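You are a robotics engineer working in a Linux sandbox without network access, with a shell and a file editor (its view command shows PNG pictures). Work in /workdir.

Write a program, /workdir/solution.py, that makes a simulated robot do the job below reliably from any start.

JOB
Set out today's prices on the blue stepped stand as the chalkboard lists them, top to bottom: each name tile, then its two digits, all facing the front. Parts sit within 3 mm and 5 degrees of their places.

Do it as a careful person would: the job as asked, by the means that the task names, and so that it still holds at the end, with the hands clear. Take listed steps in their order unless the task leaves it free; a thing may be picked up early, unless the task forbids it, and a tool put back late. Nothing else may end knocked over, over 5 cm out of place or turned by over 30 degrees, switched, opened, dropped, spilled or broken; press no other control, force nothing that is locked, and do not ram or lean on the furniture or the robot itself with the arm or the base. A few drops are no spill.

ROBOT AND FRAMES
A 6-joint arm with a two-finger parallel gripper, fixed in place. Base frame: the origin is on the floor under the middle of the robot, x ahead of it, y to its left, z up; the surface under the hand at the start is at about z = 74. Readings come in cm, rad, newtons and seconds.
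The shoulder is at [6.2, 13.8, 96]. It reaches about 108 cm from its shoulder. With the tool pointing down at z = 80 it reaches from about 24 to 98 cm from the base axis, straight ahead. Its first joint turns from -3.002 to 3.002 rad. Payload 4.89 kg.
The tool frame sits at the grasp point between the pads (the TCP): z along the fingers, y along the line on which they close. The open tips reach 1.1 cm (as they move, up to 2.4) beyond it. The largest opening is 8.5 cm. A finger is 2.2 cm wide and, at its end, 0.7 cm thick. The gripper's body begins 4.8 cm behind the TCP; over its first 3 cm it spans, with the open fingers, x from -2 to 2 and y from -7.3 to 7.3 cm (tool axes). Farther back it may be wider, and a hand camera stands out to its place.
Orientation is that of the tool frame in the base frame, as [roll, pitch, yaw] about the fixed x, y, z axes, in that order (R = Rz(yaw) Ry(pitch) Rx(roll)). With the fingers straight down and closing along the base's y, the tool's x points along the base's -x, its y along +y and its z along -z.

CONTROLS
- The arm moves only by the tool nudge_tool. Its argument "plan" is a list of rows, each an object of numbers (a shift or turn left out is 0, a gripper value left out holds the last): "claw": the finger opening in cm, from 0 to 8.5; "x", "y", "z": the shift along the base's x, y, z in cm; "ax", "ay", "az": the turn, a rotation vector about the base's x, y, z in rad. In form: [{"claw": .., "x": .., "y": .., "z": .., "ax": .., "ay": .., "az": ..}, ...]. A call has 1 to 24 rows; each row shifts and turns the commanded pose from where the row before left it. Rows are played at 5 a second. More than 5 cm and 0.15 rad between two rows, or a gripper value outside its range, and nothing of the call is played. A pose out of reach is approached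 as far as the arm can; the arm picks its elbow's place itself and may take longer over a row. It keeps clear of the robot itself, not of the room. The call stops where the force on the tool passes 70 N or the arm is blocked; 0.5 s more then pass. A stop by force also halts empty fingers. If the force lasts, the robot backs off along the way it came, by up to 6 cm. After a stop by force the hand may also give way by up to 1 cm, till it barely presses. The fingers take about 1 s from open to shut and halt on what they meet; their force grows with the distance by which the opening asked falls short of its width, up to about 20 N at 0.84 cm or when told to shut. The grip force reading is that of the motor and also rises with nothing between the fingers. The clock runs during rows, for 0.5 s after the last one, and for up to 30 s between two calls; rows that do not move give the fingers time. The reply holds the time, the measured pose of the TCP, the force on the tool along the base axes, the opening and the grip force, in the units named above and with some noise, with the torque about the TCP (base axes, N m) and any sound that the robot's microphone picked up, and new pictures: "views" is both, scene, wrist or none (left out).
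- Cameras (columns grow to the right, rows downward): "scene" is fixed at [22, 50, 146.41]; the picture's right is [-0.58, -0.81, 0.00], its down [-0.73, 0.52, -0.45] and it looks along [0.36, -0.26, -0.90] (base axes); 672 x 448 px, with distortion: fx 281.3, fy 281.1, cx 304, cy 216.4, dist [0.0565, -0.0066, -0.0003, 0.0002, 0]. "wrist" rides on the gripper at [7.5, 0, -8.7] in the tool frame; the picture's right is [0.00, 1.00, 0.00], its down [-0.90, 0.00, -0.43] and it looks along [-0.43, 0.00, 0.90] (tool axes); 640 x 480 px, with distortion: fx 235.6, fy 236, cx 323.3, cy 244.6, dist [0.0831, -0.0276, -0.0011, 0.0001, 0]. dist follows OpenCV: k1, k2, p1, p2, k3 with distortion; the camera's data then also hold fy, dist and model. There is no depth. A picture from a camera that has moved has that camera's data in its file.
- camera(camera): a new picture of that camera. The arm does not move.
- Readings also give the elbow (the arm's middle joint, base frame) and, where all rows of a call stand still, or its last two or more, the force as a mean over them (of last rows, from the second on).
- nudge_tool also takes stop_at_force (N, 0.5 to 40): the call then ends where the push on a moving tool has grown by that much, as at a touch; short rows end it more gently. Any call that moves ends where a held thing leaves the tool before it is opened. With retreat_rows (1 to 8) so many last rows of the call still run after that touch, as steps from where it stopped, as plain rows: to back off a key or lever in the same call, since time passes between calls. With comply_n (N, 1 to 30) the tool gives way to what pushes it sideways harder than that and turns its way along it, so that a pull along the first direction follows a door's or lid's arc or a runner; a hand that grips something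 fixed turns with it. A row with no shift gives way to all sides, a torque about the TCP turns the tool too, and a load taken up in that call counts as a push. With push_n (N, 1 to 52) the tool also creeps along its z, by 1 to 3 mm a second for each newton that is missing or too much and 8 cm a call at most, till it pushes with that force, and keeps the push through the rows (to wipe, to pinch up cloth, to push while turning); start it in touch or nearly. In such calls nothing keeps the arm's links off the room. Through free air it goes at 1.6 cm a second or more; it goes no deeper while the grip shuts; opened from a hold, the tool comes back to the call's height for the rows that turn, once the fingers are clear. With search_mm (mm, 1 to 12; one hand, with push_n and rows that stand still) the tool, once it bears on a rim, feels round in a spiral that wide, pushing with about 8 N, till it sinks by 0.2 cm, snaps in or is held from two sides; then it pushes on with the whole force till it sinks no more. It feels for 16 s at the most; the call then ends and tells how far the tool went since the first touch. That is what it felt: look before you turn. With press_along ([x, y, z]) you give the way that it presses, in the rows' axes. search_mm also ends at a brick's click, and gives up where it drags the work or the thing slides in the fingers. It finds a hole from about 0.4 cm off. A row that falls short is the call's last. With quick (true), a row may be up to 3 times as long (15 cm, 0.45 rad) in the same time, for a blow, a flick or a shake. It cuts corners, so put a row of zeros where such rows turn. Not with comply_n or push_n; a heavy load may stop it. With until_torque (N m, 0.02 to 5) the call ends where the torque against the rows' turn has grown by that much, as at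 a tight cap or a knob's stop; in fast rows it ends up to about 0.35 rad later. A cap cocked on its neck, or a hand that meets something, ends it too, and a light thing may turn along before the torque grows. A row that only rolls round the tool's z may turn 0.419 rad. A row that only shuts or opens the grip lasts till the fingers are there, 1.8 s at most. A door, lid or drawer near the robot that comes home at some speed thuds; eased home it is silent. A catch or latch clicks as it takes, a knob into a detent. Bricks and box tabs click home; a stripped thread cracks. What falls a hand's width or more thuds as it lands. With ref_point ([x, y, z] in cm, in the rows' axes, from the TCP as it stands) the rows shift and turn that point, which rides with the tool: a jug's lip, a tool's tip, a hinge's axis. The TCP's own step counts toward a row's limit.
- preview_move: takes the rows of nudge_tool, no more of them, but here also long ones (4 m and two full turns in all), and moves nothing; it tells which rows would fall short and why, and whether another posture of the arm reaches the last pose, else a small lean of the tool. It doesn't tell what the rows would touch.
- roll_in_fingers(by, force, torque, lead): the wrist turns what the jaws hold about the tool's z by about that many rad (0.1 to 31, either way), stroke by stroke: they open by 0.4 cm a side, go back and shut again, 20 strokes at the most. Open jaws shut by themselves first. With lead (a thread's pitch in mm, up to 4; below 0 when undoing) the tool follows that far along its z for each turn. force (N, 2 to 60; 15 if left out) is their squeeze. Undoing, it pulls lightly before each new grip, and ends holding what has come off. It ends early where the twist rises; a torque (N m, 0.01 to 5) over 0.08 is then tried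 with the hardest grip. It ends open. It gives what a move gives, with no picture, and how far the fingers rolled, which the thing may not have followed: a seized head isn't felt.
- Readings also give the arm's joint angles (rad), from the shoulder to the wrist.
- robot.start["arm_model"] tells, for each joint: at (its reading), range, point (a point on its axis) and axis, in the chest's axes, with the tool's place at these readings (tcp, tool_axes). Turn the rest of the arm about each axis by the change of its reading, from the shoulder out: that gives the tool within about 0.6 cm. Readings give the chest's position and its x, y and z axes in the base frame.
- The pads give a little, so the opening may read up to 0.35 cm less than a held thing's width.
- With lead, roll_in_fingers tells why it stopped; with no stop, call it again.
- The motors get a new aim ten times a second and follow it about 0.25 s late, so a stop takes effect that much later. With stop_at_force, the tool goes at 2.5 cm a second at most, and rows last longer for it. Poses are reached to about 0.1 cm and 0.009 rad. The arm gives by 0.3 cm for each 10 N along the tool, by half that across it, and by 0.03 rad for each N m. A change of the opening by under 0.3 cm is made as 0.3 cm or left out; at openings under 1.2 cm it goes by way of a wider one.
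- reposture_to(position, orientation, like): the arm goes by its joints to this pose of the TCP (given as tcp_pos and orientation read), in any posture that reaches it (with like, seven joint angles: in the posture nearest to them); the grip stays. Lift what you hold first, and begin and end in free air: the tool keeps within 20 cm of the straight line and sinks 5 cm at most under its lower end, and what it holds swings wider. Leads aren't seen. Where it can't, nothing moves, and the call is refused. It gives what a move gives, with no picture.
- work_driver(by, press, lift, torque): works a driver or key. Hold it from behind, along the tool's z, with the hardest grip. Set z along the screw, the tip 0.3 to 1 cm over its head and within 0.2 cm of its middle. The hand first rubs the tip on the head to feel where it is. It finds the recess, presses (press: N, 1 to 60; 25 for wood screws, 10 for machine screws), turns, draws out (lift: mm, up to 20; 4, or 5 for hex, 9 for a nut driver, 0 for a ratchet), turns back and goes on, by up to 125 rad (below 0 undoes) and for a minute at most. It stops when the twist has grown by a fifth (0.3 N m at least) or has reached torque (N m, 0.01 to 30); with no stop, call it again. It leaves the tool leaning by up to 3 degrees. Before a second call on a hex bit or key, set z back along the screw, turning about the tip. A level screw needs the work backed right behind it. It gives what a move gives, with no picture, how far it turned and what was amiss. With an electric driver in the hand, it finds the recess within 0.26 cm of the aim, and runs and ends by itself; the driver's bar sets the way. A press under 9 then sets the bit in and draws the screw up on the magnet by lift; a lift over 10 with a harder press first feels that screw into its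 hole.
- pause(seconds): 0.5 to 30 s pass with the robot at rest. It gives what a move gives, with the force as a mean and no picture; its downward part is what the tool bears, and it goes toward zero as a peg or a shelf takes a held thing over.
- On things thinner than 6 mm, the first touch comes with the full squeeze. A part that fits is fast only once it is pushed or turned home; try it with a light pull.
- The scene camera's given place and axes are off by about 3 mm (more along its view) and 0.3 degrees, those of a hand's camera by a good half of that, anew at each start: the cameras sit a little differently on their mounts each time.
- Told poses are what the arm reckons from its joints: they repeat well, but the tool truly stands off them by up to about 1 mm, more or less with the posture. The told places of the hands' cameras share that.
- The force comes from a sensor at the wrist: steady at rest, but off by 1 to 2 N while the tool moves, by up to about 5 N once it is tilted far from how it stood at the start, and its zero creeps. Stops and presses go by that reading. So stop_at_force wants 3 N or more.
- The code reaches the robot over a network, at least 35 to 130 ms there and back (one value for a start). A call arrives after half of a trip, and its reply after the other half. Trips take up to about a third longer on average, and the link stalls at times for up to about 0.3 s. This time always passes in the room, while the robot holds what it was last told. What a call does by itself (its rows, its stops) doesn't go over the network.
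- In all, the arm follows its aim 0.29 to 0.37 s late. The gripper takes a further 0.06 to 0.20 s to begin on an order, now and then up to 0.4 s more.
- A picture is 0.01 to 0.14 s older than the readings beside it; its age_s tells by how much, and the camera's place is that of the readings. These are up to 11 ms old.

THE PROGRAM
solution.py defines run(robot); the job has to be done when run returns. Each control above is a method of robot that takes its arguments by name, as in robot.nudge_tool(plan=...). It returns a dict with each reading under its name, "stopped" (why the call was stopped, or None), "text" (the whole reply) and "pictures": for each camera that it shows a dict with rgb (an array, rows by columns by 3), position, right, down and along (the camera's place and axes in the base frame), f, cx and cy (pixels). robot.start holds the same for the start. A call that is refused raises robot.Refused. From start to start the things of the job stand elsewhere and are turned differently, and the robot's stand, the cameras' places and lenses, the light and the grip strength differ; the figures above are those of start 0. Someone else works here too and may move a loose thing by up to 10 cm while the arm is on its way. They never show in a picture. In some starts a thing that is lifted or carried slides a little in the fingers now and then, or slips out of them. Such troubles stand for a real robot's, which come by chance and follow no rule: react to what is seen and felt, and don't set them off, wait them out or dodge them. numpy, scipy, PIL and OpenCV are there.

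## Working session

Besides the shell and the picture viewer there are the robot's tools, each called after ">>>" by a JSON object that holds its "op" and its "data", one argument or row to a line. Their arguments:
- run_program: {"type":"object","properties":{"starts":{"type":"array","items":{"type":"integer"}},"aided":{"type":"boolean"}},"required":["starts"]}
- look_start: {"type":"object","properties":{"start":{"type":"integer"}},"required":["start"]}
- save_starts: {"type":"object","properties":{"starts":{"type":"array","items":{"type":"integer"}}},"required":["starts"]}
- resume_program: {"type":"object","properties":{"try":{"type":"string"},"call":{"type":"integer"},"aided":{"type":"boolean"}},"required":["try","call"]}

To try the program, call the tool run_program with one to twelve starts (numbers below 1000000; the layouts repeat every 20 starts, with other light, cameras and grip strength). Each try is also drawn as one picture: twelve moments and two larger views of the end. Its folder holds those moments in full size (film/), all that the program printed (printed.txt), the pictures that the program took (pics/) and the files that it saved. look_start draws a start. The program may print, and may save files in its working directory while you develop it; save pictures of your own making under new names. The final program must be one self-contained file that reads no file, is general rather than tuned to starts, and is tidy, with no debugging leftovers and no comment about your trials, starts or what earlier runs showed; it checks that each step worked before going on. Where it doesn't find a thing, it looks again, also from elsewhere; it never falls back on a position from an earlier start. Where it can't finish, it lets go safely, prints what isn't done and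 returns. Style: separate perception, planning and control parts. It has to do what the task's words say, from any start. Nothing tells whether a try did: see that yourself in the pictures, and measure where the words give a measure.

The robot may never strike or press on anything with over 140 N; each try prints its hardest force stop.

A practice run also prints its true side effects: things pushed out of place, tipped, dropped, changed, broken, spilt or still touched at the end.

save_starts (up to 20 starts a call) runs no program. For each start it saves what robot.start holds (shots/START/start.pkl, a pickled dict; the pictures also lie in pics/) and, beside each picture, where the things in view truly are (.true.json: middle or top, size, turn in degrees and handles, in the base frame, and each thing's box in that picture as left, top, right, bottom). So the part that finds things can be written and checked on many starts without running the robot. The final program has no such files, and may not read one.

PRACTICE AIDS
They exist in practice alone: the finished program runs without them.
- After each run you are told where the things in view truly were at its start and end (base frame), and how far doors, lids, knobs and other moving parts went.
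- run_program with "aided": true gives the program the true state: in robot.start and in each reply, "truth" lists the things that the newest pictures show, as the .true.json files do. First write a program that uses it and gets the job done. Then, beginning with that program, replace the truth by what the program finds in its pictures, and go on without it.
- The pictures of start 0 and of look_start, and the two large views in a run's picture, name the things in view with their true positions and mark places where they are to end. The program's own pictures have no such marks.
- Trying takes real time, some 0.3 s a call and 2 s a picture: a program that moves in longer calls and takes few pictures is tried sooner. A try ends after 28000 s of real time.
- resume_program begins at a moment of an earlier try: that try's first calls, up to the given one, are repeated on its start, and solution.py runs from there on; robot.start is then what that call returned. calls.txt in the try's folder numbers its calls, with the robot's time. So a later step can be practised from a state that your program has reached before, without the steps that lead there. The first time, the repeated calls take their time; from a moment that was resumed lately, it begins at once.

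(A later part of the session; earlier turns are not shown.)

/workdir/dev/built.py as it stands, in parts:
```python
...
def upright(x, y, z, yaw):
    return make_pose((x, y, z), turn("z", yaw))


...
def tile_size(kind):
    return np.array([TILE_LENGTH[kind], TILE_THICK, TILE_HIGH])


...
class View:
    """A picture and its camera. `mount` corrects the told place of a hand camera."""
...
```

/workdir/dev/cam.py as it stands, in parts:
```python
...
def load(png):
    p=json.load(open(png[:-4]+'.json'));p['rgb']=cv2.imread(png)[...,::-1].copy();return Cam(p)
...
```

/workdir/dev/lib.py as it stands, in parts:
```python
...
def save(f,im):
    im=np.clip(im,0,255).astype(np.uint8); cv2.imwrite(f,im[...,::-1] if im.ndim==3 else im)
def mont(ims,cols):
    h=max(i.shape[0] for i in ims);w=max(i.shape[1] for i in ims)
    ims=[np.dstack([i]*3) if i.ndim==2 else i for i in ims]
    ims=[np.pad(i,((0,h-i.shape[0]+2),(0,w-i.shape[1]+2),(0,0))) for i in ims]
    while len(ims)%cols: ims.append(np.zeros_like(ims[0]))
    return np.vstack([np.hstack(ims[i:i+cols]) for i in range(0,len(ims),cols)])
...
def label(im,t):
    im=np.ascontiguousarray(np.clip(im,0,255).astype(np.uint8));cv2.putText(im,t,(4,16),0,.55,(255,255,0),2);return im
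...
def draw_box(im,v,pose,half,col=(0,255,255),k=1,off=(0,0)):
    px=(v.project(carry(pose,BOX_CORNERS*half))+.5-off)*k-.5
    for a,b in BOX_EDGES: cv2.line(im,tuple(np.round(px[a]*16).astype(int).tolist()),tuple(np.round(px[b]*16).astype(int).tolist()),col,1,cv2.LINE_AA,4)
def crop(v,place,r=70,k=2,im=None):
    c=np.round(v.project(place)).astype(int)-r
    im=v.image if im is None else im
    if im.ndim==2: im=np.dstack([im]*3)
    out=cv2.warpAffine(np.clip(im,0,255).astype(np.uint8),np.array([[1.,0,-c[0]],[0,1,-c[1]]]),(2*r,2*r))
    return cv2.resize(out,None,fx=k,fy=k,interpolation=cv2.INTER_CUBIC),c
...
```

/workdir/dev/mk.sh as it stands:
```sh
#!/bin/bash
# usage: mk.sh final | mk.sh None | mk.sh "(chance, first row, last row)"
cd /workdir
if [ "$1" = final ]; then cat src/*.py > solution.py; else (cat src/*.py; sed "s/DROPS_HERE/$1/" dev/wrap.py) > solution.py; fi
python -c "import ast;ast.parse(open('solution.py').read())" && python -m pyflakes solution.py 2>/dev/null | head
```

View /workdir/runs/017_start37/film.png

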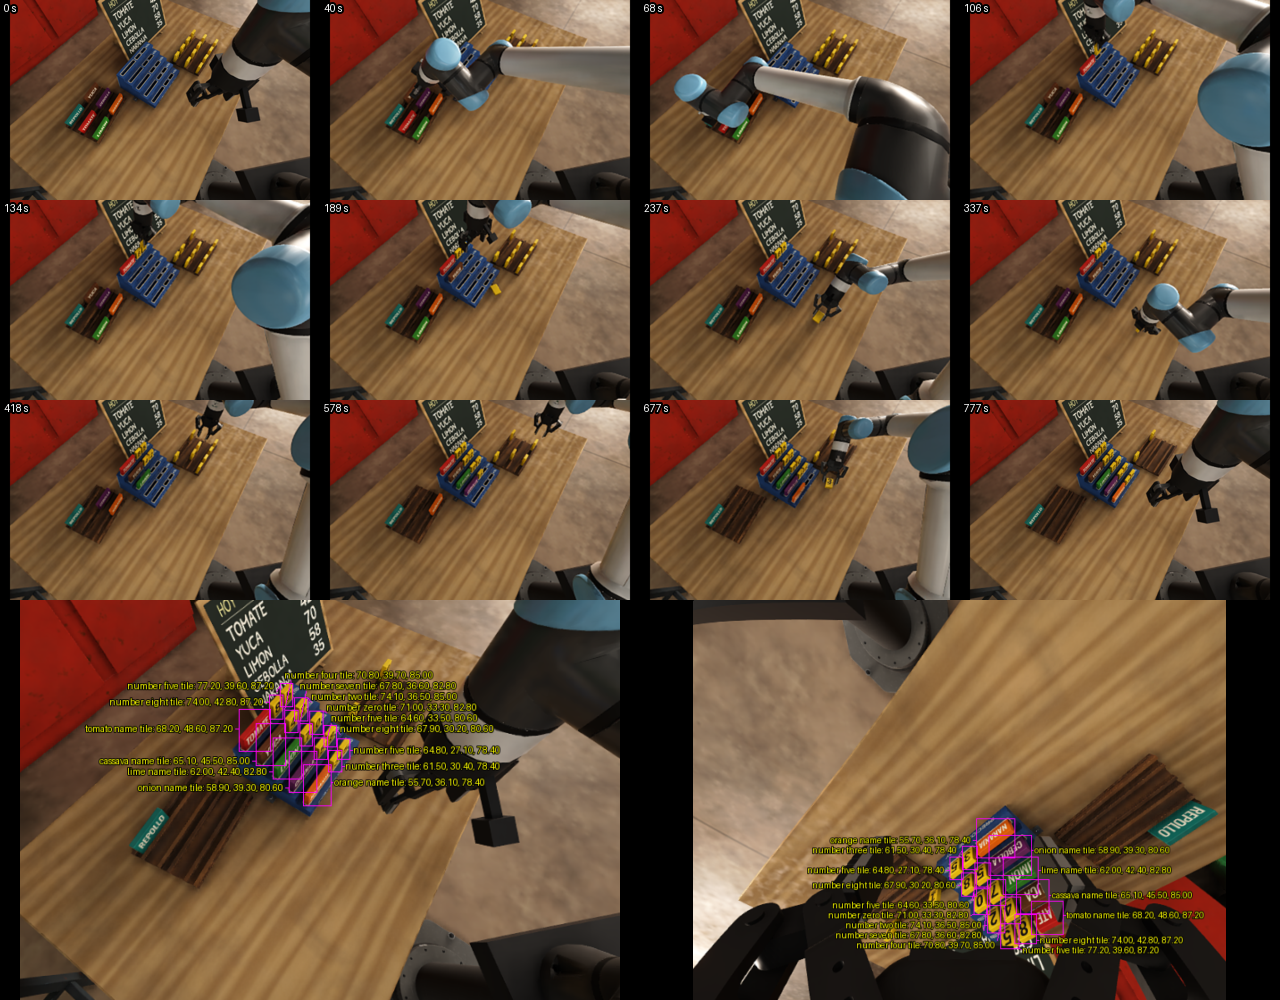

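```bash
cd /workdir && dev/mk.sh final; wc -l solution.py; grep -nE "open\(|pickle|imread|imwrite|truth|debug|DEV|TODO|print\(" solution.py; grep -n "#" solution.py | grep -v "=====" | cut -c1-130 | sed -n '1,60p'; md5sum solution.py; cp solution.py dev/final_018.py
```

```text
2287 solution.py
1109:def shows_print(views, tile, world):
2006:            if views and self.confirm(tile, views) and shows_print(views, tile, self.world):
2066:                if not shows_print(views, tile, world):
2287:    print("Not done: " + "; ".join(problems) if problems else "The prices are set out.")
18:# What the things and the hand look like
26:# A rack's origin is on the table under its middle.
31:# The stand's origin is the middle of the rim of its lowest name slot.
38:# The board's origin is the middle of its slate.
68:# Geometry
233:# The world as far as it is known
255:    place: np.ndarray               # where it stands at first, in the frame of its rack
256:    slot: tuple = None              # its step and column on the stand; None for a spare tile
257:    pose: np.ndarray = None         # None while it is in the hand or mislaid
258:    last_seen: np.ndarray = None    # where to look for it when it is mislaid
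259:    up_known: bool = True           # False where it may really be upside down
260:    paint: np.ndarray = None        # how common each colour is on it
261:    print: np.ndarray = None        # picture of the ink on its face
283:    backdrop: np.ndarray = None     # how common each colour is around the tiles
334:# Perception: pictures, pose search and edge fitting
523:    marks: np.ndarray       # the marks that lie on an edge
524:    seen: int               # how many marks are in sight
526:    fill: float = 1.0       # how well the paint inside the outline agrees, from -1 to 1
585:# Perception: the stand
643:# Perception: the board
686:# Perception: tiles
695:EDGE_WORTH = (1, 3, 1)      # along each axis: the short edges tell best where a tile ends
1005:# Perception: the racks
1060:# Perception: reading the board and the tiles
1219:# Planning: reach
1330:# Planning: routes, viewpoints and grips
1333:HOVER = 6.0                 # the hand looks at a tile from this far before it takes it
1334:OVER = 3.8                  # a held tile is looked at this far over where it is to go
1337:RELEASE = 0.8               # how far the fingers open to let go
1338:PLAYS = (0.6, 1.0, 1.8)     # by how much the fingers may be wider than a tile as they come
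1340:TOP_GRIP = 3.3              # height of the TCP over the middle of a tile that is held to be set
1341:MOST_SLIDE = 0.9            # a tile that has slid farther in the fingers is gripped anew
1344:# The ways a tile can rest on the table, and how many regrips each is from standing upright.
1406:    grip: np.ndarray            # the tool's pose in the tile's frame
1409:    spot: np.ndarray = None     # a pose on the table; None where the tile goes right to its goal
1419:    tool: np.ndarray            # the tool's pose in the tile's frame
1421:    pressed: bool               # the fingers drag it by its top, else they push at its side
1711:        # The next grip is easiest where it closes along the line from the robot to the tile.
1725:# Control: the arm
1836:# Control: looking around
1851:        self.bearing = 0.0      # in which direction the work lies
1852:        self.gallery = []       # the views that show what the table looks like
2071:# Control: handling the tiles
2074:CARRY_Z = TABLE_Z + RACK_FLOOR + TILE_HIGH + 2.3    # a carried tile's foot clears the racks' tiles
2241:# The job
373f295b3791019ffdf1a35612a39162  solution.py
```

>>> {"op": "run_program", "data": {
  "starts": [139,240,341,442,543,644,745,846,951,1053,1154,1258]
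}}

```text
start 139: the program ran to its end; ended at 505 s after 298 calls; force stops 0; side effects: none; picture: runs/018_start139/film.png
truly, at the start (base frame, cm): lime name tile middle [29.4, 77.5, 77.4], turned -62.0 degrees; orange name tile middle [35.5, 66.1, 77.4], turned -62.0 degrees; tomato name tile middle [35.6, 80.8, 77.4], turned -62.0 degrees; onion name tile middle [41.7, 69.3, 77.4], turned -62.0 degrees; cassava name tile middle [47.9, 72.6, 77.4], turned -62.0 degrees; number five tile middle [60.7, 19.1, 77.4], turned -34.0 degrees; number three tile middle [66.1, 15.4, 77.4], turned -34.0 degrees; number zero tile middle [71.6, 11.7, 77.4], turned -34.0 degrees; number eight tile middle [77.1, 8.0, 77.4], turned -34.0 degrees; number two tile middle [64.6, 24.9, 77.4], turned -34.0 degrees; number five tile middle [70.1, 21.2, 77.4], turned -34.0 degrees; number seven tile middle [75.5, 17.5, 77.4], turned -34.0 degrees; number eight tile middle [81.0, 13.8, 77.4], turned -34.0 degrees; number four tile middle [74.0, 27.0, 77.4], turned -34.0 degrees; number five tile middle [79.5, 23.3, 77.4], turned -34.0 degrees; number one tile middle [68.5, 30.7, 77.4], turned -34.0 degrees
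truly, at the end (base frame, cm): lime name tile middle [54.9, 56.6, 82.8], turned -45.0 degrees; orange name tile middle [48.6, 50.4, 78.4], turned -45.0 degrees; tomato name tile middle [61.1, 62.8, 87.2], turned -45.0 degrees; onion name tile middle [51.8, 53.4, 80.6], turned -45.0 degrees; cassava name tile middle [58.0, 59.7, 85.0], turned -45.0 degrees; number five tile middle [57.6, 41.3, 78.4], turned -45.0 degrees; number three tile middle [54.5, 44.6, 78.4], turned -45.0 degrees; number zero tile middle [63.9, 47.6, 82.8], turned -45.0 degrees; number eight tile middle [66.9, 57.0, 87.2], turned -45.0 degrees; number two tile middle [67.0, 50.7, 85.0], turned -45.0 degrees; number five tile middle [57.5, 47.7, 80.6], turned -45.0 degrees; number seven tile middle [60.6, 50.8, 82.8], turned -45.0 degrees; number eight tile middle [60.8, 44.5, 80.6], turned -45.0 degrees; number four tile middle [63.8, 53.9, 85.0], turned -44.0 degrees; number five tile middle [70.1, 53.7, 87.2], turned -45.0 degrees; number one tile middle [68.5, 30.7, 77.4], turned -34.0 degrees
The prices are set out.

start 240: the program ran to its end; ended at 500 s after 302 calls; force stops 0; side effects: none; picture: runs/018_start240/film.png
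truly, at the start (base frame, cm): lime name tile middle [35.7, 71.3, 77.4], turned -55.0 degrees; orange name tile middle [43.3, 60.7, 77.4], turned -55.0 degrees; tomato name tile middle [41.4, 75.3, 77.4], turned -55.0 degrees; onion name tile middle [49.0, 64.7, 77.4], turned -55.0 degrees; cassava name tile middle [54.7, 68.8, 77.4], turned -55.0 degrees; number five tile middle [54.7, 9.0, 77.4], turned -14.0 degrees; number three tile middle [61.1, 7.4, 77.4], turned -14.0 degrees; number zero tile middle [67.4, 5.7, 77.4], turned -14.0 degrees; number eight tile middle [73.8, 4.1, 77.4], turned -14.0 degrees; number two tile middle [56.4, 15.8, 77.4], turned -14.0 degrees; number five tile middle [62.8, 14.1, 77.4], turned -14.0 degrees; number seven tile middle [69.2, 12.5, 77.4], turned -14.0 degrees; number eight tile middle [75.6, 10.8, 77.4], turned -14.0 degrees; number four tile middle [64.5, 20.9, 77.4], turned -14.0 degrees; number five tile middle [70.9, 19.3, 77.4], turned -14.0 degrees
truly, at the end (base frame, cm): lime name tile middle [51.4, 45.9, 82.8], turned -45.0 degrees; orange name tile middle [45.1, 39.7, 78.4], turned -45.0 degrees; tomato name tile middle [57.5, 52.2, 87.2], turned -45.0 degrees; onion name tile middle [48.2, 42.8, 80.6], turned -45.0 degrees; cassava name tile middle [54.5, 49.0, 85.0], turned -45.0 degrees; number five tile middle [54.0, 37.0, 80.6], turned -45.0 degrees; number three tile middle [50.9, 33.9, 78.4], turned -45.0 degrees; number zero tile middle [60.3, 36.9, 82.8], turned -45.0 degrees; number eight tile middle [63.4, 46.3, 87.2], turned -45.0 degrees; number two tile middle [63.5, 40.1, 85.0], turned -45.0 degrees; number five tile middle [54.2, 30.7, 78.4], turned -45.0 degrees; number seven tile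 middle [57.1, 40.2, 82.8], turned -44.0 degrees; number eight tile middle [57.3, 33.7, 80.6], turned -45.0 degrees; number four tile middle [60.3, 43.3, 85.0], turned -45.0 degrees; number five tile middle [66.6, 43.1, 87.2], turned -45.0 degrees
The prices are set out.

start 341: the program ran to its end; ended at 523 s after 322 calls; force stops 0; side effects: none; picture: runs/018_start341/film.png
truly, at the start (base frame, cm): lime name tile middle [57.9, 22.3, 77.4], turned -82.0 degrees; orange name tile middle [59.7, 9.5, 77.4], turned -82.0 degrees; tomato name tile middle [64.8, 23.3, 77.4], turned -82.0 degrees; onion name tile middle [66.6, 10.4, 77.4], turned -82.0 degrees; cassava name tile middle [73.6, 11.4, 77.4], turned -82.0 degrees; number five tile middle [51.0, -31.3, 77.4], turned -111.0 degrees; number three tile middle [48.7, -37.5, 77.4], turned -111.0 degrees; number zero tile middle [46.4, -43.6, 77.4], turned -111.0 degrees; number eight tile middle [44.1, -49.8, 77.4], turned -111.0 degrees; number two tile middle [57.6, -33.8, 77.4], turned -111.0 degrees; number five tile middle [55.3, -39.9, 77.4], turned -111.0 degrees; number seven tile middle [52.9, -46.1, 77.4], turned -111.0 degrees; number eight tile middle [50.6, -52.3, 77.4], turned -111.0 degrees; number four tile middle [61.8, -42.4, 77.4], turned -111.0 degrees; number five tile middle [59.5, -48.6, 77.4], turned -111.0 degrees; number one tile middle [64.1, -36.2, 77.4], turned -111.0 degrees
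truly, at the end (base frame, cm): lime name tile middle [63.8, -8.9, 82.8], turned -90.0 degrees; orange name tile middle [55.0, -8.9, 78.4], turned -90.0 degrees; tomato name tile middle [72.6, -8.8, 87.2], turned -90.0 degrees; onion name tile middle [59.4, -8.9, 80.6], turned -91.0 degrees; cassava name tile middle [68.3, -8.8, 85.0], turned -90.0 degrees; number five tile middle [72.6, -21.6, 87.2], turned -90.0 degrees; number three tile middle [55.0, -17.0, 78.4], turned -90.0 degrees; number zero tile middle [63.8, -21.6, 82.8], turned -90.0 degrees; number eight tile middle [72.6, -17.0, 87.2], turned -91.0 degrees; number two tile middle [68.3, -21.6, 85.0], turned -90.0 degrees; number five tile middle [59.3, -17.1, 80.6], turned -90.0 degrees; number seven tile middle [63.8, -17.0, 82.8], turned -90.0 degrees; number eight tile middle [59.5, -21.6, 80.6], turned -90.0 degrees; number four tile middle [68.2, -17.0, 85.0], turned -90.0 degrees; number five tile middle [55.0, -21.7, 78.4], turned -90.0 degrees; number one tile middle [64.1, -36.2, 77.4], turned -111.0 degrees
The prices are set out.

start 442: the program ran to its end; ended at 531 s after 314 calls; force stops 0; side effects: none; picture: runs/018_start442/film.png
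truly, at the start (base frame, cm): lime name tile middle [33.4, 59.9, 77.4], turned -36.0 degrees; orange name tile middle [44.0, 52.4, 77.4], turned -36.0 degrees; tomato name tile middle [37.5, 65.6, 77.4], turned -36.0 degrees; onion name tile middle [48.1, 58.0, 77.4], turned -36.0 degrees; cassava name tile middle [52.2, 63.7, 77.4], turned -36.0 degrees; number five tile middle [60.9, 9.1, 77.4], turned -23.0 degrees; number three tile middle [66.9, 6.5, 77.4], turned -23.0 degrees; number zero tile middle [73.0, 4.0, 77.4], turned -23.0 degrees; number eight tile middle [79.1, 1.4, 77.4], turned -23.0 degrees; number two tile middle [63.6, 15.6, 77.4], turned -23.0 degrees; number five tile middle [69.7, 13.0, 77.4], turned -23.0 degrees; number seven tile middle [75.7, 10.4, 77.4], turned -23.0 degrees; number eight tile middle [81.8, 7.8, 77.4], turned -23.0 degrees; number four tile middle [72.4, 19.4, 77.4], turned -23.0 degrees; number five tile middle [78.5, 16.8, 77.4], turned -23.0 degrees; number one tile middle [66.4, 22.0, 77.4], turned -23.0 degrees
truly, at the end (base frame, cm): lime name tile middle [55.0, 42.4, 82.8], turned -45.0 degrees; orange name tile middle [48.7, 36.1, 78.4], turned -45.0 degrees; tomato name tile middle [61.1, 48.6, 87.2], turned -45.0 degrees; onion name tile middle [51.8, 39.3, 80.6], turned -45.0 degrees; cassava name tile middle [58.0, 45.5, 85.0], turned -45.0 degrees; number five tile middle [70.2, 39.6, 87.2], turned -45.0 degrees; number three tile middle [54.5, 30.3, 78.4], turned -45.0 degrees; number zero tile middle [64.0, 33.4, 82.8], turned -45.0 degrees; number eight tile middle [67.0, 42.9, 87.2], turned -45.0 degrees; number two tile middle [67.1, 36.5, 85.0], turned -45.0 degrees; number five tile middle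 [57.7, 27.1, 78.4], turned -45.0 degrees; number seven tile middle [60.7, 36.6, 82.8], turned -45.0 degrees; number eight tile middle [60.8, 30.2, 80.6], turned -45.0 degrees; number four tile middle [63.9, 39.7, 85.0], turned -45.0 degrees; number five tile middle [57.6, 33.5, 80.6], turned -45.0 degrees; number one tile middle [66.4, 22.0, 77.4], turned -23.0 degrees
The prices are set out.

start 543: the program ran to its end; ended at 530 s after 304 calls; force stops 0; side effects: none; picture: runs/018_start543/film.png
truly, at the start (base frame, cm): lime name tile middle [30.1, 51.7, 77.4], turned -47.0 degrees; orange name tile middle [39.0, 42.2, 77.4], turned -47.0 degrees; tomato name tile middle [35.3, 56.5, 77.4], turned -47.0 degrees; onion name tile middle [44.1, 46.9, 77.4], turned -47.0 degrees; cassava name tile middle [49.3, 51.6, 77.4], turned -47.0 degrees; number five tile middle [70.3, 12.9, 77.4], turned -77.0 degrees; number three tile middle [71.8, 6.4, 77.4], turned -77.0 degrees; number zero tile middle [73.4, 0.0, 77.4], turned -77.0 degrees; number eight tile middle [74.9, -6.4, 77.4], turned -77.0 degrees; number two tile middle [77.1, 14.5, 77.4], turned -77.0 degrees; number five tile middle [78.7, 8.1, 77.4], turned -77.0 degrees; number seven tile middle [80.2, 1.6, 77.4], turned -77.0 degrees; number eight tile middle [81.7, -4.8, 77.4], turned -77.0 degrees; number four tile middle [85.5, 9.7, 77.4], turned -77.0 degrees; number five tile middle [87.0, 3.3, 77.4], turned -77.0 degrees; number tile rack middle [79.4, 4.8, 74.8], turned -77.0 degrees
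truly, at the end (base frame, cm): lime name tile middle [58.4, 38.8, 82.8], turned -45.0 degrees; orange name tile middle [52.2, 32.7, 78.4], turned -45.0 degrees; tomato name tile middle [64.6, 45.1, 87.2], turned -45.0 degrees; onion name tile middle [55.3, 35.8, 80.6], turned -45.0 degrees; cassava name tile middle [61.6, 42.0, 85.0], turned -45.0 degrees; number five tile middle [61.0, 30.0, 80.6], turned -45.0 degrees; number three tile middle [58.0, 26.8, 78.4], turned -45.0 degrees; number zero tile middle [67.5, 29.9, 82.8], turned -45.0 degrees; number eight tile middle [70.4, 39.3, 87.2], turned -45.0 degrees; number two tile middle [70.5, 33.0, 85.0], turned -45.0 degrees; number five tile middle [73.7, 36.1, 87.2], turned -45.0 degrees; number seven tile middle [64.2, 33.1, 82.8], turned -45.0 degrees; number eight tile middle [64.4, 26.7, 80.6], turned -45.0 degrees; number four tile middle [67.4, 36.2, 85.0], turned -45.0 degrees; number five tile middle [61.3, 23.6, 78.4], turned -45.0 degrees; number tile rack middle [79.4, 4.8, 74.8], turned -77.0 degrees
The prices are set out.

start 644: the program ran to its end; ended at 512 s after 300 calls; force stops 0; side effects: none; picture: runs/018_start644/film.png
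truly, at the start (base frame, cm): lime name tile middle [29.0, 59.7, 77.4], turned -58.0 degrees; orange name tile middle [35.9, 48.6, 77.4], turned -58.0 degrees; tomato name tile middle [35.0, 63.3, 77.4], turned -58.0 degrees; onion name tile middle [41.8, 52.3, 77.4], turned -58.0 degrees; cassava name tile middle [47.8, 55.9, 77.4], turned -58.0 degrees; number five tile middle [74.4, 18.2, 77.4], turned -52.0 degrees; number three tile middle [78.5, 13.0, 77.4], turned -52.0 degrees; number zero tile middle [82.5, 7.7, 77.4], turned -52.0 degrees; number eight tile middle [86.5, 2.5, 77.4], turned -52.0 degrees; number two tile middle [80.0, 22.5, 77.4], turned -52.0 degrees; number five tile middle [84.0, 17.3, 77.4], turned -52.0 degrees; number seven tile middle [88.0, 12.0, 77.4], turned -52.0 degrees; number eight tile middle [92.1, 6.8, 77.4], turned -52.0 degrees; number four tile middle [89.5, 21.5, 77.4], turned -52.0 degrees; number five tile middle [93.6, 16.3, 77.4], turned -52.0 degrees
truly, at the end (base frame, cm): lime name tile middle [62.0, 42.4, 82.8], turned -45.0 degrees; orange name tile middle [55.7, 36.1, 78.4], turned -45.0 degrees; tomato name tile middle [68.2, 48.7, 87.2], turned -45.0 degrees; onion name tile middle [58.9, 39.3, 80.6], turned -45.0 degrees; cassava name tile middle [65.1, 45.5, 85.0], turned -45.0 degrees; number five tile middle [64.6, 33.5, 80.6], turned -45.0 degrees; number three tile middle [61.5, 30.4, 78.4], turned -45.0 degrees; number zero tile middle [71.0, 33.4, 82.8], turned -45.0 degrees; number eight tile middle [67.9, 30.3, 80.6], turned -45.0 degrees; number two tile middle [74.2, 36.5, 85.0], turned -45.0 degrees; number five tile middle [77.2, 39.6, 87.2], turned -45.0 degrees; number seven tile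 middle [67.8, 36.6, 82.8], turned -45.0 degrees; number eight tile middle [74.0, 42.9, 87.2], turned -45.0 degrees; number four tile middle [70.9, 39.7, 85.0], turned -45.0 degrees; number five tile middle [64.8, 27.1, 78.4], turned -45.0 degrees
The prices are set out.

start 745: the program ran to its end; ended at 508 s after 301 calls; force stops 0; side effects: none; picture: runs/018_start745/film.png
truly, at the start (base frame, cm): lime name tile middle [45.0, 10.2, 77.4], turned -76.0 degrees; orange name tile middle [48.2, -2.4, 77.4], turned -76.0 degrees; tomato name tile middle [51.8, 12.0, 77.4], turned -76.0 degrees; onion name tile middle [55.0, -0.6, 77.4], turned -76.0 degrees; cassava name tile middle [61.8, 1.1, 77.4], turned -76.0 degrees; number five tile middle [51.7, -42.9, 77.4], turned -97.0 degrees; number three tile middle [50.9, -49.5, 77.4], turned -97.0 degrees; number zero tile middle [50.0, -56.0, 77.4], turned -97.0 degrees; number eight tile middle [49.2, -62.6, 77.4], turned -97.0 degrees; number two tile middle [58.7, -43.8, 77.4], turned -97.0 degrees; number five tile middle [57.8, -50.3, 77.4], turned -97.0 degrees; number seven tile middle [57.0, -56.9, 77.4], turned -97.0 degrees; number eight tile middle [56.2, -63.4, 77.4], turned -97.0 degrees; number four tile middle [64.8, -51.2, 77.4], turned -97.0 degrees; number five tile middle [63.9, -57.8, 77.4], turned -97.0 degrees
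truly, at the end (base frame, cm): lime name tile middle [63.8, -13.8, 82.8], turned -90.0 degrees; orange name tile middle [55.0, -13.7, 78.4], turned -90.0 degrees; tomato name tile middle [72.6, -13.8, 87.2], turned -90.0 degrees; onion name tile middle [59.4, -13.8, 80.6], turned -90.0 degrees; cassava name tile middle [68.2, -13.8, 85.0], turned -90.0 degrees; number five tile middle [72.7, -26.7, 87.2], turned -90.0 degrees; number three tile middle [55.0, -22.0, 78.4], turned -90.0 degrees; number zero tile middle [63.8, -26.6, 82.8], turned -90.0 degrees; number eight tile middle [59.4, -26.6, 80.6], turned -90.0 degrees; number two tile middle [68.1, -26.6, 85.0], turned -90.0 degrees; number five tile middle [55.1, -26.6, 78.4], turned -90.0 degrees; number seven tile middle [63.8, -22.0, 82.8], turned -90.0 degrees; number eight tile middle [72.6, -22.0, 87.2], turned -90.0 degrees; number four tile middle [68.1, -22.0, 85.0], turned -90.0 degrees; number five tile middle [59.4, -22.0, 80.6], turned -90.0 degrees
The prices are set out.

start 846: the program ran to its end; ended at 513 s after 309 calls; force stops 0; side effects: none; picture: runs/018_start846/film.png
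truly, at the start (base frame, cm): lime name tile middle [65.7, 20.2, 77.4], turned -58.0 degrees; orange name tile middle [72.6, 9.1, 77.4], turned -58.0 degrees; tomato name tile middle [71.6, 23.9, 77.4], turned -58.0 degrees; onion name tile middle [78.5, 12.8, 77.4], turned -58.0 degrees; cassava name tile middle [84.5, 16.6, 77.4], turned -58.0 degrees; number five tile middle [46.3, -31.0, 77.4], turned -67.0 degrees; number three tile middle [48.8, -37.1, 77.4], turned -67.0 degrees; number zero tile middle [51.4, -43.2, 77.4], turned -67.0 degrees; number eight tile middle [53.9, -49.3, 77.4], turned -67.0 degrees; number two tile middle [52.8, -28.3, 77.4], turned -67.0 degrees; number five tile middle [55.3, -34.4, 77.4], turned -67.0 degrees; number seven tile middle [57.9, -40.5, 77.4], turned -67.0 degrees; number eight tile middle [60.4, -46.6, 77.4], turned -67.0 degrees; number four tile middle [61.8, -31.7, 77.4], turned -67.0 degrees; number five tile middle [64.3, -37.8, 77.4], turned -67.0 degrees; number one tile middle [59.2, -25.6, 77.4], turned -67.0 degrees
truly, at the end (base frame, cm): lime name tile middle [63.8, -3.8, 82.8], turned -90.0 degrees; orange name tile middle [55.0, -3.9, 78.4], turned -90.0 degrees; tomato name tile middle [72.6, -3.9, 87.2], turned -90.0 degrees; onion name tile middle [59.3, -3.8, 80.6], turned -90.0 degrees; cassava name tile middle [68.2, -3.9, 85.0], turned -90.0 degrees; number five tile middle [54.9, -16.6, 78.4], turned -90.0 degrees; number three tile middle [55.0, -12.0, 78.4], turned -90.0 degrees; number zero tile middle [63.8, -16.7, 82.8], turned -90.0 degrees; number eight tile middle [59.4, -16.6, 80.6], turned -90.0 degrees; number two tile middle [68.2, -16.6, 85.0], turned -90.0 degrees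; number five tile middle [59.4, -12.0, 80.6], turned -90.0 degrees; number seven tile middle [63.8, -12.0, 82.8], turned -90.0 degrees; number eight tile middle [72.6, -12.0, 87.2], turned -90.0 degrees; number four tile middle [68.2, -12.0, 85.0], turned -90.0 degrees; number five tile middle [72.6, -16.6, 87.2], turned -90.0 degrees; number one tile middle [59.2, -25.6, 77.4], turned -67.0 degrees
The prices are set out.

start 951: the program ran to its end; ended at 521 s after 310 calls; force stops 0; side effects: none; picture: runs/018_start951/film.png
truly, at the start (base frame, cm): lime name tile middle [31.0, 52.6, 77.4], turned -57.0 degrees; orange name tile middle [38.0, 41.6, 77.4], turned -57.0 degrees; tomato name tile middle [36.9, 56.4, 77.4], turned -57.0 degrees; onion name tile middle [43.9, 45.4, 77.4], turned -57.0 degrees; cassava name tile middle [49.8, 49.2, 77.4], turned -57.0 degrees; number five tile middle [77.6, 21.1, 77.4], turned -72.0 degrees; number three tile middle [79.6, 14.8, 77.4], turned -72.0 degrees; number zero tile middle [81.7, 8.6, 77.4], turned -72.0 degrees; number eight tile middle [83.7, 2.3, 77.4], turned -72.0 degrees; number two tile middle [84.2, 23.3, 77.4], turned -72.0 degrees; number five tile middle [86.3, 17.0, 77.4], turned -72.0 degrees; number seven tile middle [88.3, 10.8, 77.4], turned -72.0 degrees; number eight tile middle [90.4, 4.5, 77.4], turned -72.0 degrees; number four tile middle [92.9, 19.2, 77.4], turned -72.0 degrees; number five tile middle [95.0, 12.9, 77.4], turned -72.0 degrees
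truly, at the end (base frame, cm): lime name tile middle [62.0, 42.4, 82.8], turned -45.0 degrees; orange name tile middle [55.7, 36.1, 78.4], turned -45.0 degrees; tomato name tile middle [68.2, 48.6, 87.2], turned -45.0 degrees; onion name tile middle [58.8, 39.3, 80.6], turned -45.0 degrees; cassava name tile middle [65.1, 45.5, 85.0], turned -45.0 degrees; number five tile middle [77.2, 39.6, 87.2], turned -45.0 degrees; number three tile middle [61.6, 30.4, 78.4], turned -45.0 degrees; number zero tile middle [71.0, 33.4, 82.8], turned -45.0 degrees; number eight tile middle [74.0, 42.8, 87.2], turned -45.0 degrees; number two tile middle [74.2, 36.5, 85.0], turned -45.0 degrees; number five tile middle [64.7, 33.5, 80.6], turned -45.0 degrees; number seven tile middle [67.7, 36.6, 82.8], turned -45.0 degrees; number eight tile middle [67.9, 30.3, 80.6], turned -45.0 degrees; number four tile middle [70.9, 39.7, 85.0], turned -45.0 degrees; number five tile middle [64.8, 27.1, 78.4], turned -45.0 degrees
The prices are set out.

start 1053: the program ran to its end; ended at 539 s after 332 calls; force stops 0; side effects: none; picture: runs/018_start1053/film.png
truly, at the start (base frame, cm): lime name tile middle [46.1, 17.3, 77.4], turned -90.0 degrees; orange name tile middle [46.0, 4.3, 77.4], turned -90.0 degrees; tomato name tile middle [53.1, 17.3, 77.4], turned -90.0 degrees; onion name tile middle [53.0, 4.3, 77.4], turned -90.0 degrees; cassava name tile middle [60.0, 4.2, 77.4], turned -90.0 degrees; number five tile middle [53.4, -44.5, 77.4], turned -73.0 degrees; number three tile middle [55.3, -50.8, 77.4], turned -73.0 degrees; number zero tile middle [57.3, -57.1, 77.4], turned -73.0 degrees; number eight tile middle [59.3, -63.4, 77.4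], turned -73.0 degrees; number two tile middle [60.0, -42.4, 77.4], turned -73.0 degrees; number five tile middle [62.0, -48.7, 77.4], turned -73.0 degrees; number seven tile middle [64.0, -55.0, 77.4], turned -73.0 degrees; number eight tile middle [65.9, -61.3, 77.4], turned -73.0 degrees; number four tile middle [68.7, -46.6, 77.4], turned -73.0 degrees; number five tile middle [70.7, -52.9, 77.4], turned -73.0 degrees; cabbage name tile middle [60.1, 17.2, 77.4], turned -90.0 degrees
truly, at the end (base frame, cm): lime name tile middle [63.8, -13.8, 82.8], turned -90.0 degrees; orange name tile middle [55.0, -13.9, 78.4], turned -90.0 degrees; tomato name tile middle [72.6, -13.8, 87.2], turned -90.0 degrees; onion name tile middle [59.4, -13.8, 80.6], turned -90.0 degrees; cassava name tile middle [68.2, -13.8, 85.0], turned -90.0 degrees; number five tile middle [55.0, -26.6, 78.4], turned -90.0 degrees; number three tile middle [55.0, -22.0, 78.4], turned -90.0 degrees; number zero tile middle [63.8, -26.6, 82.8], turned -90.0 degrees; number eight tile middle [59.4, -26.6, 80.6], turned -90.0 degrees; number two tile middle [68.2, -26.6, 85.0], turned -90.0 degrees; number five tile middle [59.3, -22.0, 80.6], turned -90.0 degrees; number seven tile middle [63.8, -22.0, 82.8], turned -90.0 degrees; number eight tile middle [72.6, -22.0, 87.2], turned -90.0 degrees; number four tile middle [68.1, -22.0, 85.0], turned -90.0 degrees; number five tile middle [72.6, -26.6, 87.2], turned -90.0 degrees; cabbage name tile middle [60.1, 17.2, 77.4], turned -90.0 degrees
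The prices are set out.

start 1154: the program ran to its end; ended at 488 s after 304 calls; force stops 0; side effects: none; picture: runs/018_start1154/film.png
truly, at the start (base frame, cm): lime name tile middle [36.7, 50.7, 77.4], turned -44.0 degrees; orange name tile middle [46.0, 41.6, 77.4], turned -44.0 degrees; tomato name tile middle [41.6, 55.7, 77.4], turned -44.0 degrees; onion name tile middle [50.9, 46.7, 77.4], turned -44.0 degrees; cassava name tile middle [55.8, 51.7, 77.4], turned -44.0 degrees; number five tile middle [71.2, 11.9, 77.4], turned -53.0 degrees; number three tile middle [75.1, 6.6, 77.4], turned -53.0 degrees; number zero tile middle [79.0, 1.3, 77.4], turned -53.0 degrees; number eight tile middle [83.0, -4.0, 77.4], turned -53.0 degrees; number two tile middle [76.8, 16.1, 77.4], turned -53.0 degrees; number five tile middle [80.7, 10.8, 77.4], turned -53.0 degrees; number seven tile middle [84.7, 5.5, 77.4], turned -53.0 degrees; number eight tile middle [88.6, 0.2, 77.4], turned -53.0 degrees; number four tile middle [86.3, 14.9, 77.4], turned -53.0 degrees; number five tile middle [90.3, 9.7, 77.4], turned -53.0 degrees; produce tile rack middle [46.2, 51.2, 74.8], turned -44.0 degrees
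truly, at the end (base frame, cm): lime name tile middle [65.5, 38.9, 82.8], turned -45.0 degrees; orange name tile middle [59.3, 32.6, 78.4], turned -45.0 degrees; tomato name tile middle [71.8, 45.1, 87.2], turned -45.0 degrees; onion name tile middle [62.4, 35.7, 80.6], turned -45.0 degrees; cassava name tile middle [68.6, 42.0, 85.0], turned -45.0 degrees; number five tile middle [68.2, 30.0, 80.6], turned -45.0 degrees; number three tile middle [65.0, 26.8, 78.4], turned -45.0 degrees; number zero tile middle [74.6, 29.8, 82.8], turned -45.0 degrees; number eight tile middle [77.5, 39.4, 87.2], turned -45.0 degrees; number two tile middle [77.7, 32.9, 85.0], turned -45.0 degrees; number five tile middle [80.8, 36.1, 87.2], turned -45.0 degrees; number seven tile middle [71.3, 33.1, 82.8], turned -45.0 degrees; number eight tile middle [71.4, 26.7, 80.6], turned -45.0 degrees; number four tile middle [74.5, 36.2, 85.0], turned -45.0 degrees; number five tile middle [68.3, 23.6, 78.4], turned -45.0 degrees; produce tile rack middle [46.2, 51.2, 74.8], turned -44.0 degrees
The prices are set out.

start 1258: the program ran to its end; ended at 490 s after 300 calls; force stops 0; side effects: none; picture: runs/018_start1258/film.png
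truly, at the start (base frame, cm): lime name tile middle [66.7, 14.8, 77.4], turned -110.0 degrees; orange name tile middle [62.2, 2.6, 77.4], turned -110.0 degrees; tomato name tile middle [73.2, 12.5, 77.4], turned -110.0 degrees; onion name tile middle [68.8, 0.2, 77.4], turned -110.0 degrees; cassava name tile middle [75.4, -2.1, 77.4], turned -110.0 degrees; number five tile middle [56.4, -45.4, 77.4], turned -73.0 degrees; number three tile middle [58.4, -51.7, 77.4], turned -73.0 degrees; number zero tile middle [60.3, -58.0, 77.4], turned -73.0 degrees; number eight tile middle [62.3, -64.3, 77.4], turned -73.0 degrees; number two tile middle [63.0, -43.3, 77.4], turned -73.0 degrees; number five tile middle [65.0, -49.6, 77.4], turned -73.0 degrees; number seven tile middle [67.0, -55.9, 77.4], turned -73.0 degrees; number eight tile middle [69.0, -62.2, 77.4], turned -73.0 degrees; number four tile middle [71.7, -47.5, 77.4], turned -73.0 degrees; number five tile middle [73.7, -53.8, 77.4], turned -73.0 degrees; number one tile middle [69.7, -41.2, 77.4], turned -73.0 degrees
truly, at the end (base frame, cm): lime name tile middle [63.8, -18.9, 82.8], turned -90.0 degrees; orange name tile middle [55.0, -18.9, 78.4], turned -91.0 degrees; tomato name tile middle [72.6, -18.8, 87.2], turned -90.0 degrees; onion name tile middle [59.4, -18.9, 80.6], turned -90.0 degrees; cassava name tile middle [68.2, -18.9, 85.0], turned -90.0 degrees; number five tile middle [59.4, -26.9, 80.6], turned -90.0 degrees; number three tile middle [55.0, -27.0, 78.4], turned -90.0 degrees; number zero tile middle [63.8, -31.6, 82.8], turned -90.0 degrees; number eight tile middle [72.6, -27.0, 87.2], turned -90.0 degrees; number two tile middle [68.1, -31.6, 85.0], turned -90.0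 degrees; number five tile middle [72.6, -31.6, 87.2], turned -90.0 degrees; number seven tile middle [63.8, -27.0, 82.8], turned -90.0 degrees; number eight tile middle [59.4, -31.6, 80.6], turned -90.0 degrees; number four tile middle [68.2, -27.0, 85.0], turned -90.0 degrees; number five tile middle [55.0, -31.6, 78.4], turned -90.0 degrees; number one tile middle [69.7, -41.2, 77.4], turned -73.0 degrees
The prices are set out.
```

```bash
cd /workdir && sed -n '38,46p' runs/018_start1053/calls.txt | cut -c1-260; echo; sed -n '103p' runs/017_start37/calls.txt | cut -c1-400;  sed -n '102p' runs/017_start37/calls.txt | cut -c1-400; python - <<'E'
import sys;sys.path.insert(0,'dev')
from lib import *
ims=[]
for s in [139,240,341,442,543,644,745,846,951,1053,1154,1258]:
    fs=sorted(glob.glob(f'runs/018_start{s}/pics/*_wrist.png'),key=lambda f:int(os.path.basename(f).split('_')[0]))
    im=cv2.imread(fs[-5])[...,::-1][::-1,::-1]
    ims.append(label(im[170:430,130:510],f'{s}: {len(fs)} pics'))
save('dev/m.png',mont(ims,4))
E
```

```text
38 71.0 s nudge_tool
39 71.8 s nudge_tool
40 73.4 s nudge_tool
41 74.2 s nudge_tool
42 76.3 s nudge_tool
43 78.2 s nudge_tool
44 79.3 s nudge_tool
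45 80.8 s nudge_tool
46 82.1 s nudge_tool

103 185.1 s nudge_tool
102 184.3 s nudge_tool
```

View /workdir/dev/m.png

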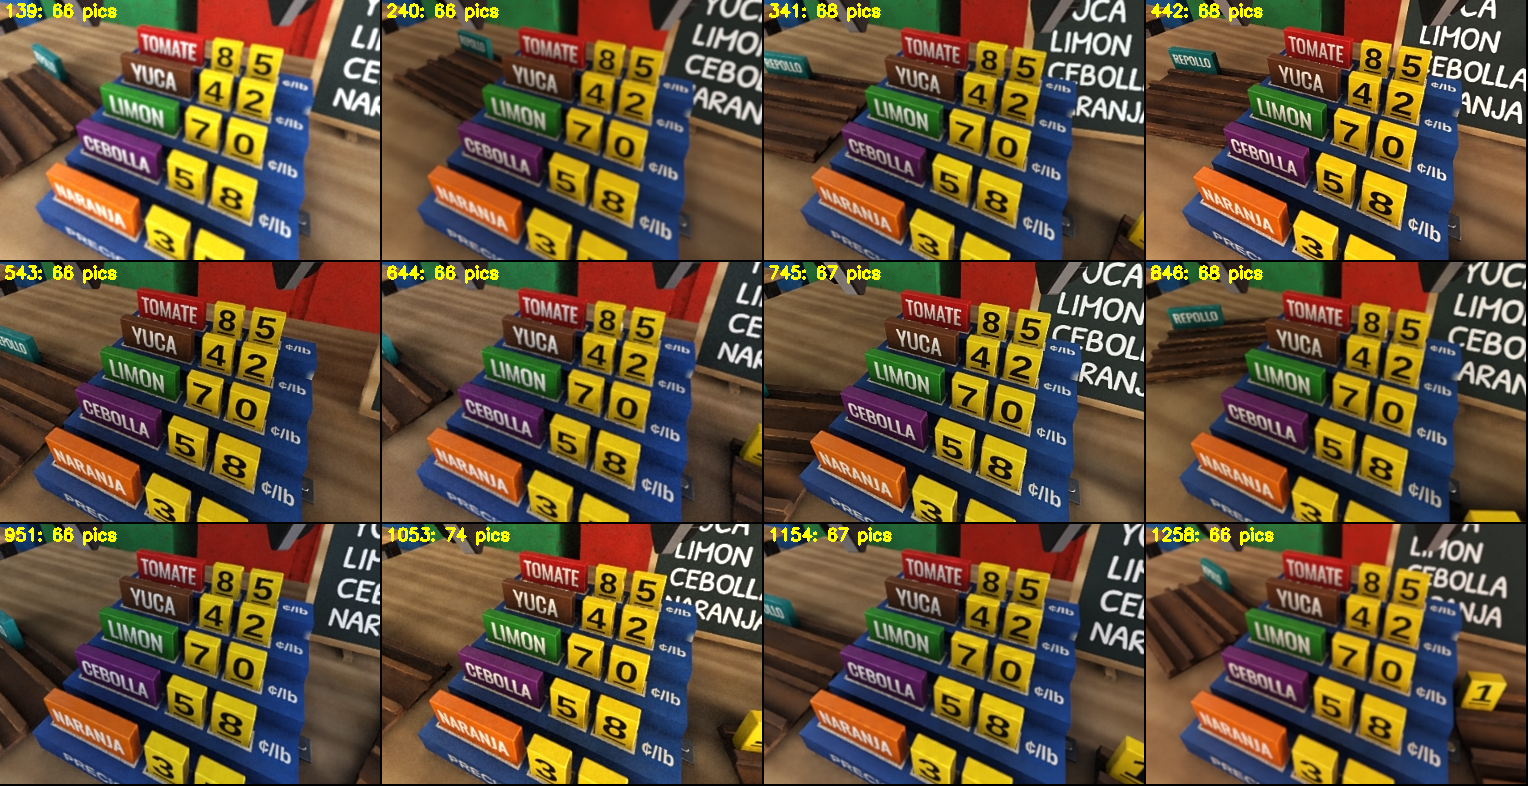

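```bash
cd /workdir && python - <<'E'
import sys;sys.path.insert(0,'dev')
from lib import *
def seq(s):
    fs=sorted(glob.glob(f'runs/018_start{s}/pics/*_wrist.png'),key=lambda f:int(os.path.basename(f).split('_')[0]))
    return fs,np.array([json.load(open(f[:-4]+'.json'))['position'] for f in fs])
for s in [139,240,341,442,543,644,745,846,951,1053,1154,1258]:
    fs,P=seq(s);d=np.diff(P,axis=0)
    rep=[i+1 for i in range(len(d)) if np.hypot(*d[i,:2])<.5 and .25<d[i,2]<1.6]
    print(s,len(fs),'retries over a slot at',rep)
fs,P=seq(1053)
print([(i,*P[i].round().astype(int).tolist()) for i in range(15,68)])
E
```

```text
139 66 retries over a slot at []
240 66 retries over a slot at []
341 68 retries over a slot at [50, 51, 60, 61]
442 68 retries over a slot at [41, 45, 46]
543 66 retries over a slot at []
644 66 retries over a slot at []
745 67 retries over a slot at [17]
846 68 retries over a slot at [41, 48]
951 66 retries over a slot at []
1053 74 retries over a slot at []
1154 67 retries over a slot at [44]
1258 66 retries over a slot at []
[(15, 53, 10, 96), (16, 73, -21, 103), (17, 73, -22, 105), (18, 68, -69, 95), (19, 73, -30, 103), (20, 73, -30, 105), (21, 73, -60, 95), (22, 73, -34, 103), (23, 73, -35, 105), (24, 60, -3, 95), (25, 68, -21, 101), (26, 68, -22, 103), (27, 71, -54, 95), (28, 68, -30, 101), (29, 68, -30, 103), (30, 62, -50, 96), (31, 68, -34, 101), (32, 68, -34, 103), (33, 46, 10, 95), (34, 64, -21, 99), (35, 64, -22, 101), (36, 66, -62, 95), (37, 64, -30, 99), (38, 64, -30, 101), (39, 60, -64, 96), (40, 64, -34, 99), (41, 64, -34, 101), (42, 53, -3, 95), (43, 59, -21, 96), (44, 59, -22, 99), (45, 64, -56, 95), (46, 57, -54, 106), (47, 47, -51, 97), (48, 50, -62, 97), (49, 57, -45, 106), (50, 53, -43, 97), (51, 65, -40, 97), (52, 52, -55, 97),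 (53, 59, -57, 95), (54, 60, -30, 97), (55, 59, -30, 99), (56, 62, -71, 96), (57, 60, -34, 96), (58, 60, -35, 99), (59, 46, -3, 95), (60, 55, -21, 94), (61, 55, -22, 96), (62, 58, -58, 96), (63, 55, -30, 94), (64, 55, -30, 96), (65, 56, -52, 96), (66, 55, -34, 94), (67, 55, -35, 96)]
```

```bash
cd /workdir && python - <<'E'
import sys;sys.path.insert(0,'dev')
from lib import *
fs=sorted(glob.glob('runs/018_start1053/pics/*_wrist.png'),key=lambda f:int(os.path.basename(f).split('_')[0]))
save('dev/m.png',mont([label(cv2.resize(cv2.imread(fs[i])[...,::-1],None,fx=.55,fy=.55,interpolation=cv2.INTER_AREA),str(i)) for i in (45,46,48,53)],4))
E
md5sum solution.py runs/018_start1053/solution.py
```

```text
373f295b3791019ffdf1a35612a39162  solution.py
373f295b3791019ffdf1a35612a39162  runs/018_start1053/solution.py
```

View /workdir/dev/m.png

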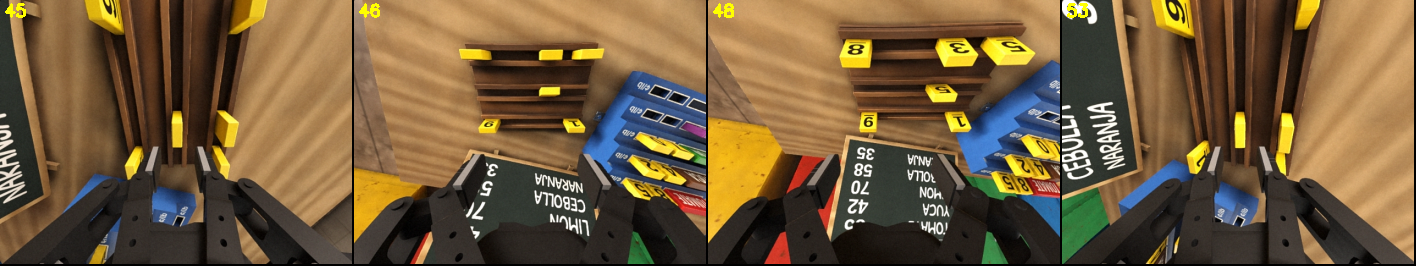

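```bash
cd /workdir && python - <<'E'
import sys;sys.path.insert(0,'dev')
from lib import *
fs=sorted(glob.glob('runs/018_start1053/pics/*_wrist.png'),key=lambda f:int(os.path.basename(f).split('_')[0]))
ims=[]
for i in (45,49,50,51,52,53):
    p=json.load(open(fs[i][:-4]+'.json'));p['rgb']=cv2.imread(fs[i])[...,::-1];v=View(p)
    im,c=crop(v,np.array([62,-48.7,77.4]),r=62,k=2)
    im=np.ascontiguousarray(im);draw_box(im,v,upright(62,-48.7,77.4,np.radians(-73)),tile_size('digit')/2,k=2,off=c)
    ims.append(label(im,str(i)))
save('dev/m.png',mont(ims,6))
E
```

```text
(no output)
```

View /workdir/dev/m.png

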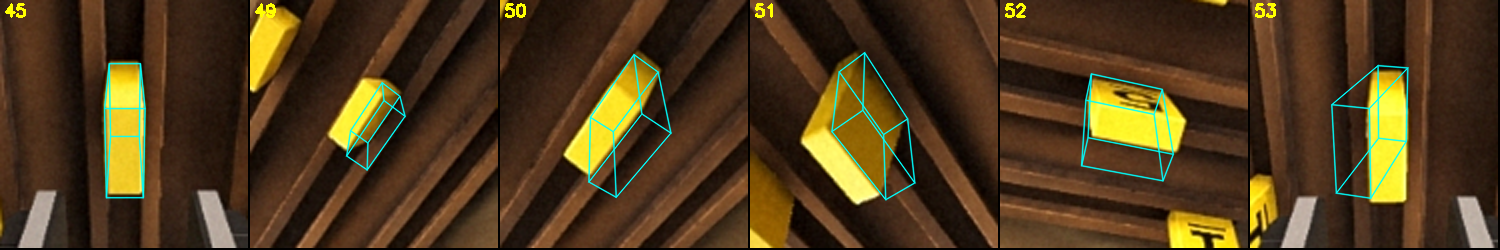

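```bash
cd /workdir && for d in runs/00[1-9]_* runs/012_*; do echo "$(basename $d) calls $(wc -l < $d/calls.txt) truth:$(grep -c truth $d/solution.py) | $(tail -n 2 $d/printed.txt | tr '\n' ' ' | cut -c1-70)"; done; grep -h "Not done" runs/011_*/out.txt | cut -c1-200; cat runs/017_*/out.txt | grep -c "held thing left"; md5sum solution.py
```

```text
002_start13 calls  truth: | 
003_start13 calls 13 truth:1 | go [ 55 -20 105] -> [55.0, -20.03, 105.02] [-3.136, 0.0, -3.136] None 
004_start13 calls 113 truth:2 | go [ 68.26 -21.94  98.  ] -> [68.25, -21.91, 98.02] [3.138, -0.004, -1
005_start13 calls 10 truth:0 | go [ 65 -40  95] -> [65.0, -39.95, 94.97] [-3.134, 1.197, -3.14] None 
006_start0 calls 189 truth:4 |    SHORT 9 onion 1.26 [-0.2, -0.1, -2.0] stopped in row 9: the force o
006_start11 calls 192 truth:4 | MOVED end 352.8 number five tile [77.6, 21.1, 77.4] -72.0 -> [75.7, 14
007_start0 calls 262 truth:1 |    two search (0.25, 0.15) tcp [0.04 0.06 0.26] tile [-0.04  0.    3.2
008_start1 calls 228 truth:5 | 
008_start2 calls 421 truth:5 | 
008_start3 calls 225 truth:5 | 
008_start4 calls 431 truth:5 | 
008_start5 calls 447 truth:5 | 
008_start6 calls 435 truth:5 | 
009_start0 calls 740 truth:0 | END clock 1535.2 calls 741  
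012_start2 calls 269 truth:0 | END clock 484.5 calls 51  
Not done: the name of line 4 is not in its slot
Not done: the name of line 3 is not in its slot
8
373f295b3791019ffdf1a35612a39162  solution.pybash: runs/002_start13/calls.txt: No such file or directory
grep: runs/002_start13/solution.py: No such file or directory
tail: cannot open 'runs/002_start13/printed.txt' for reading: No such file or directory
```

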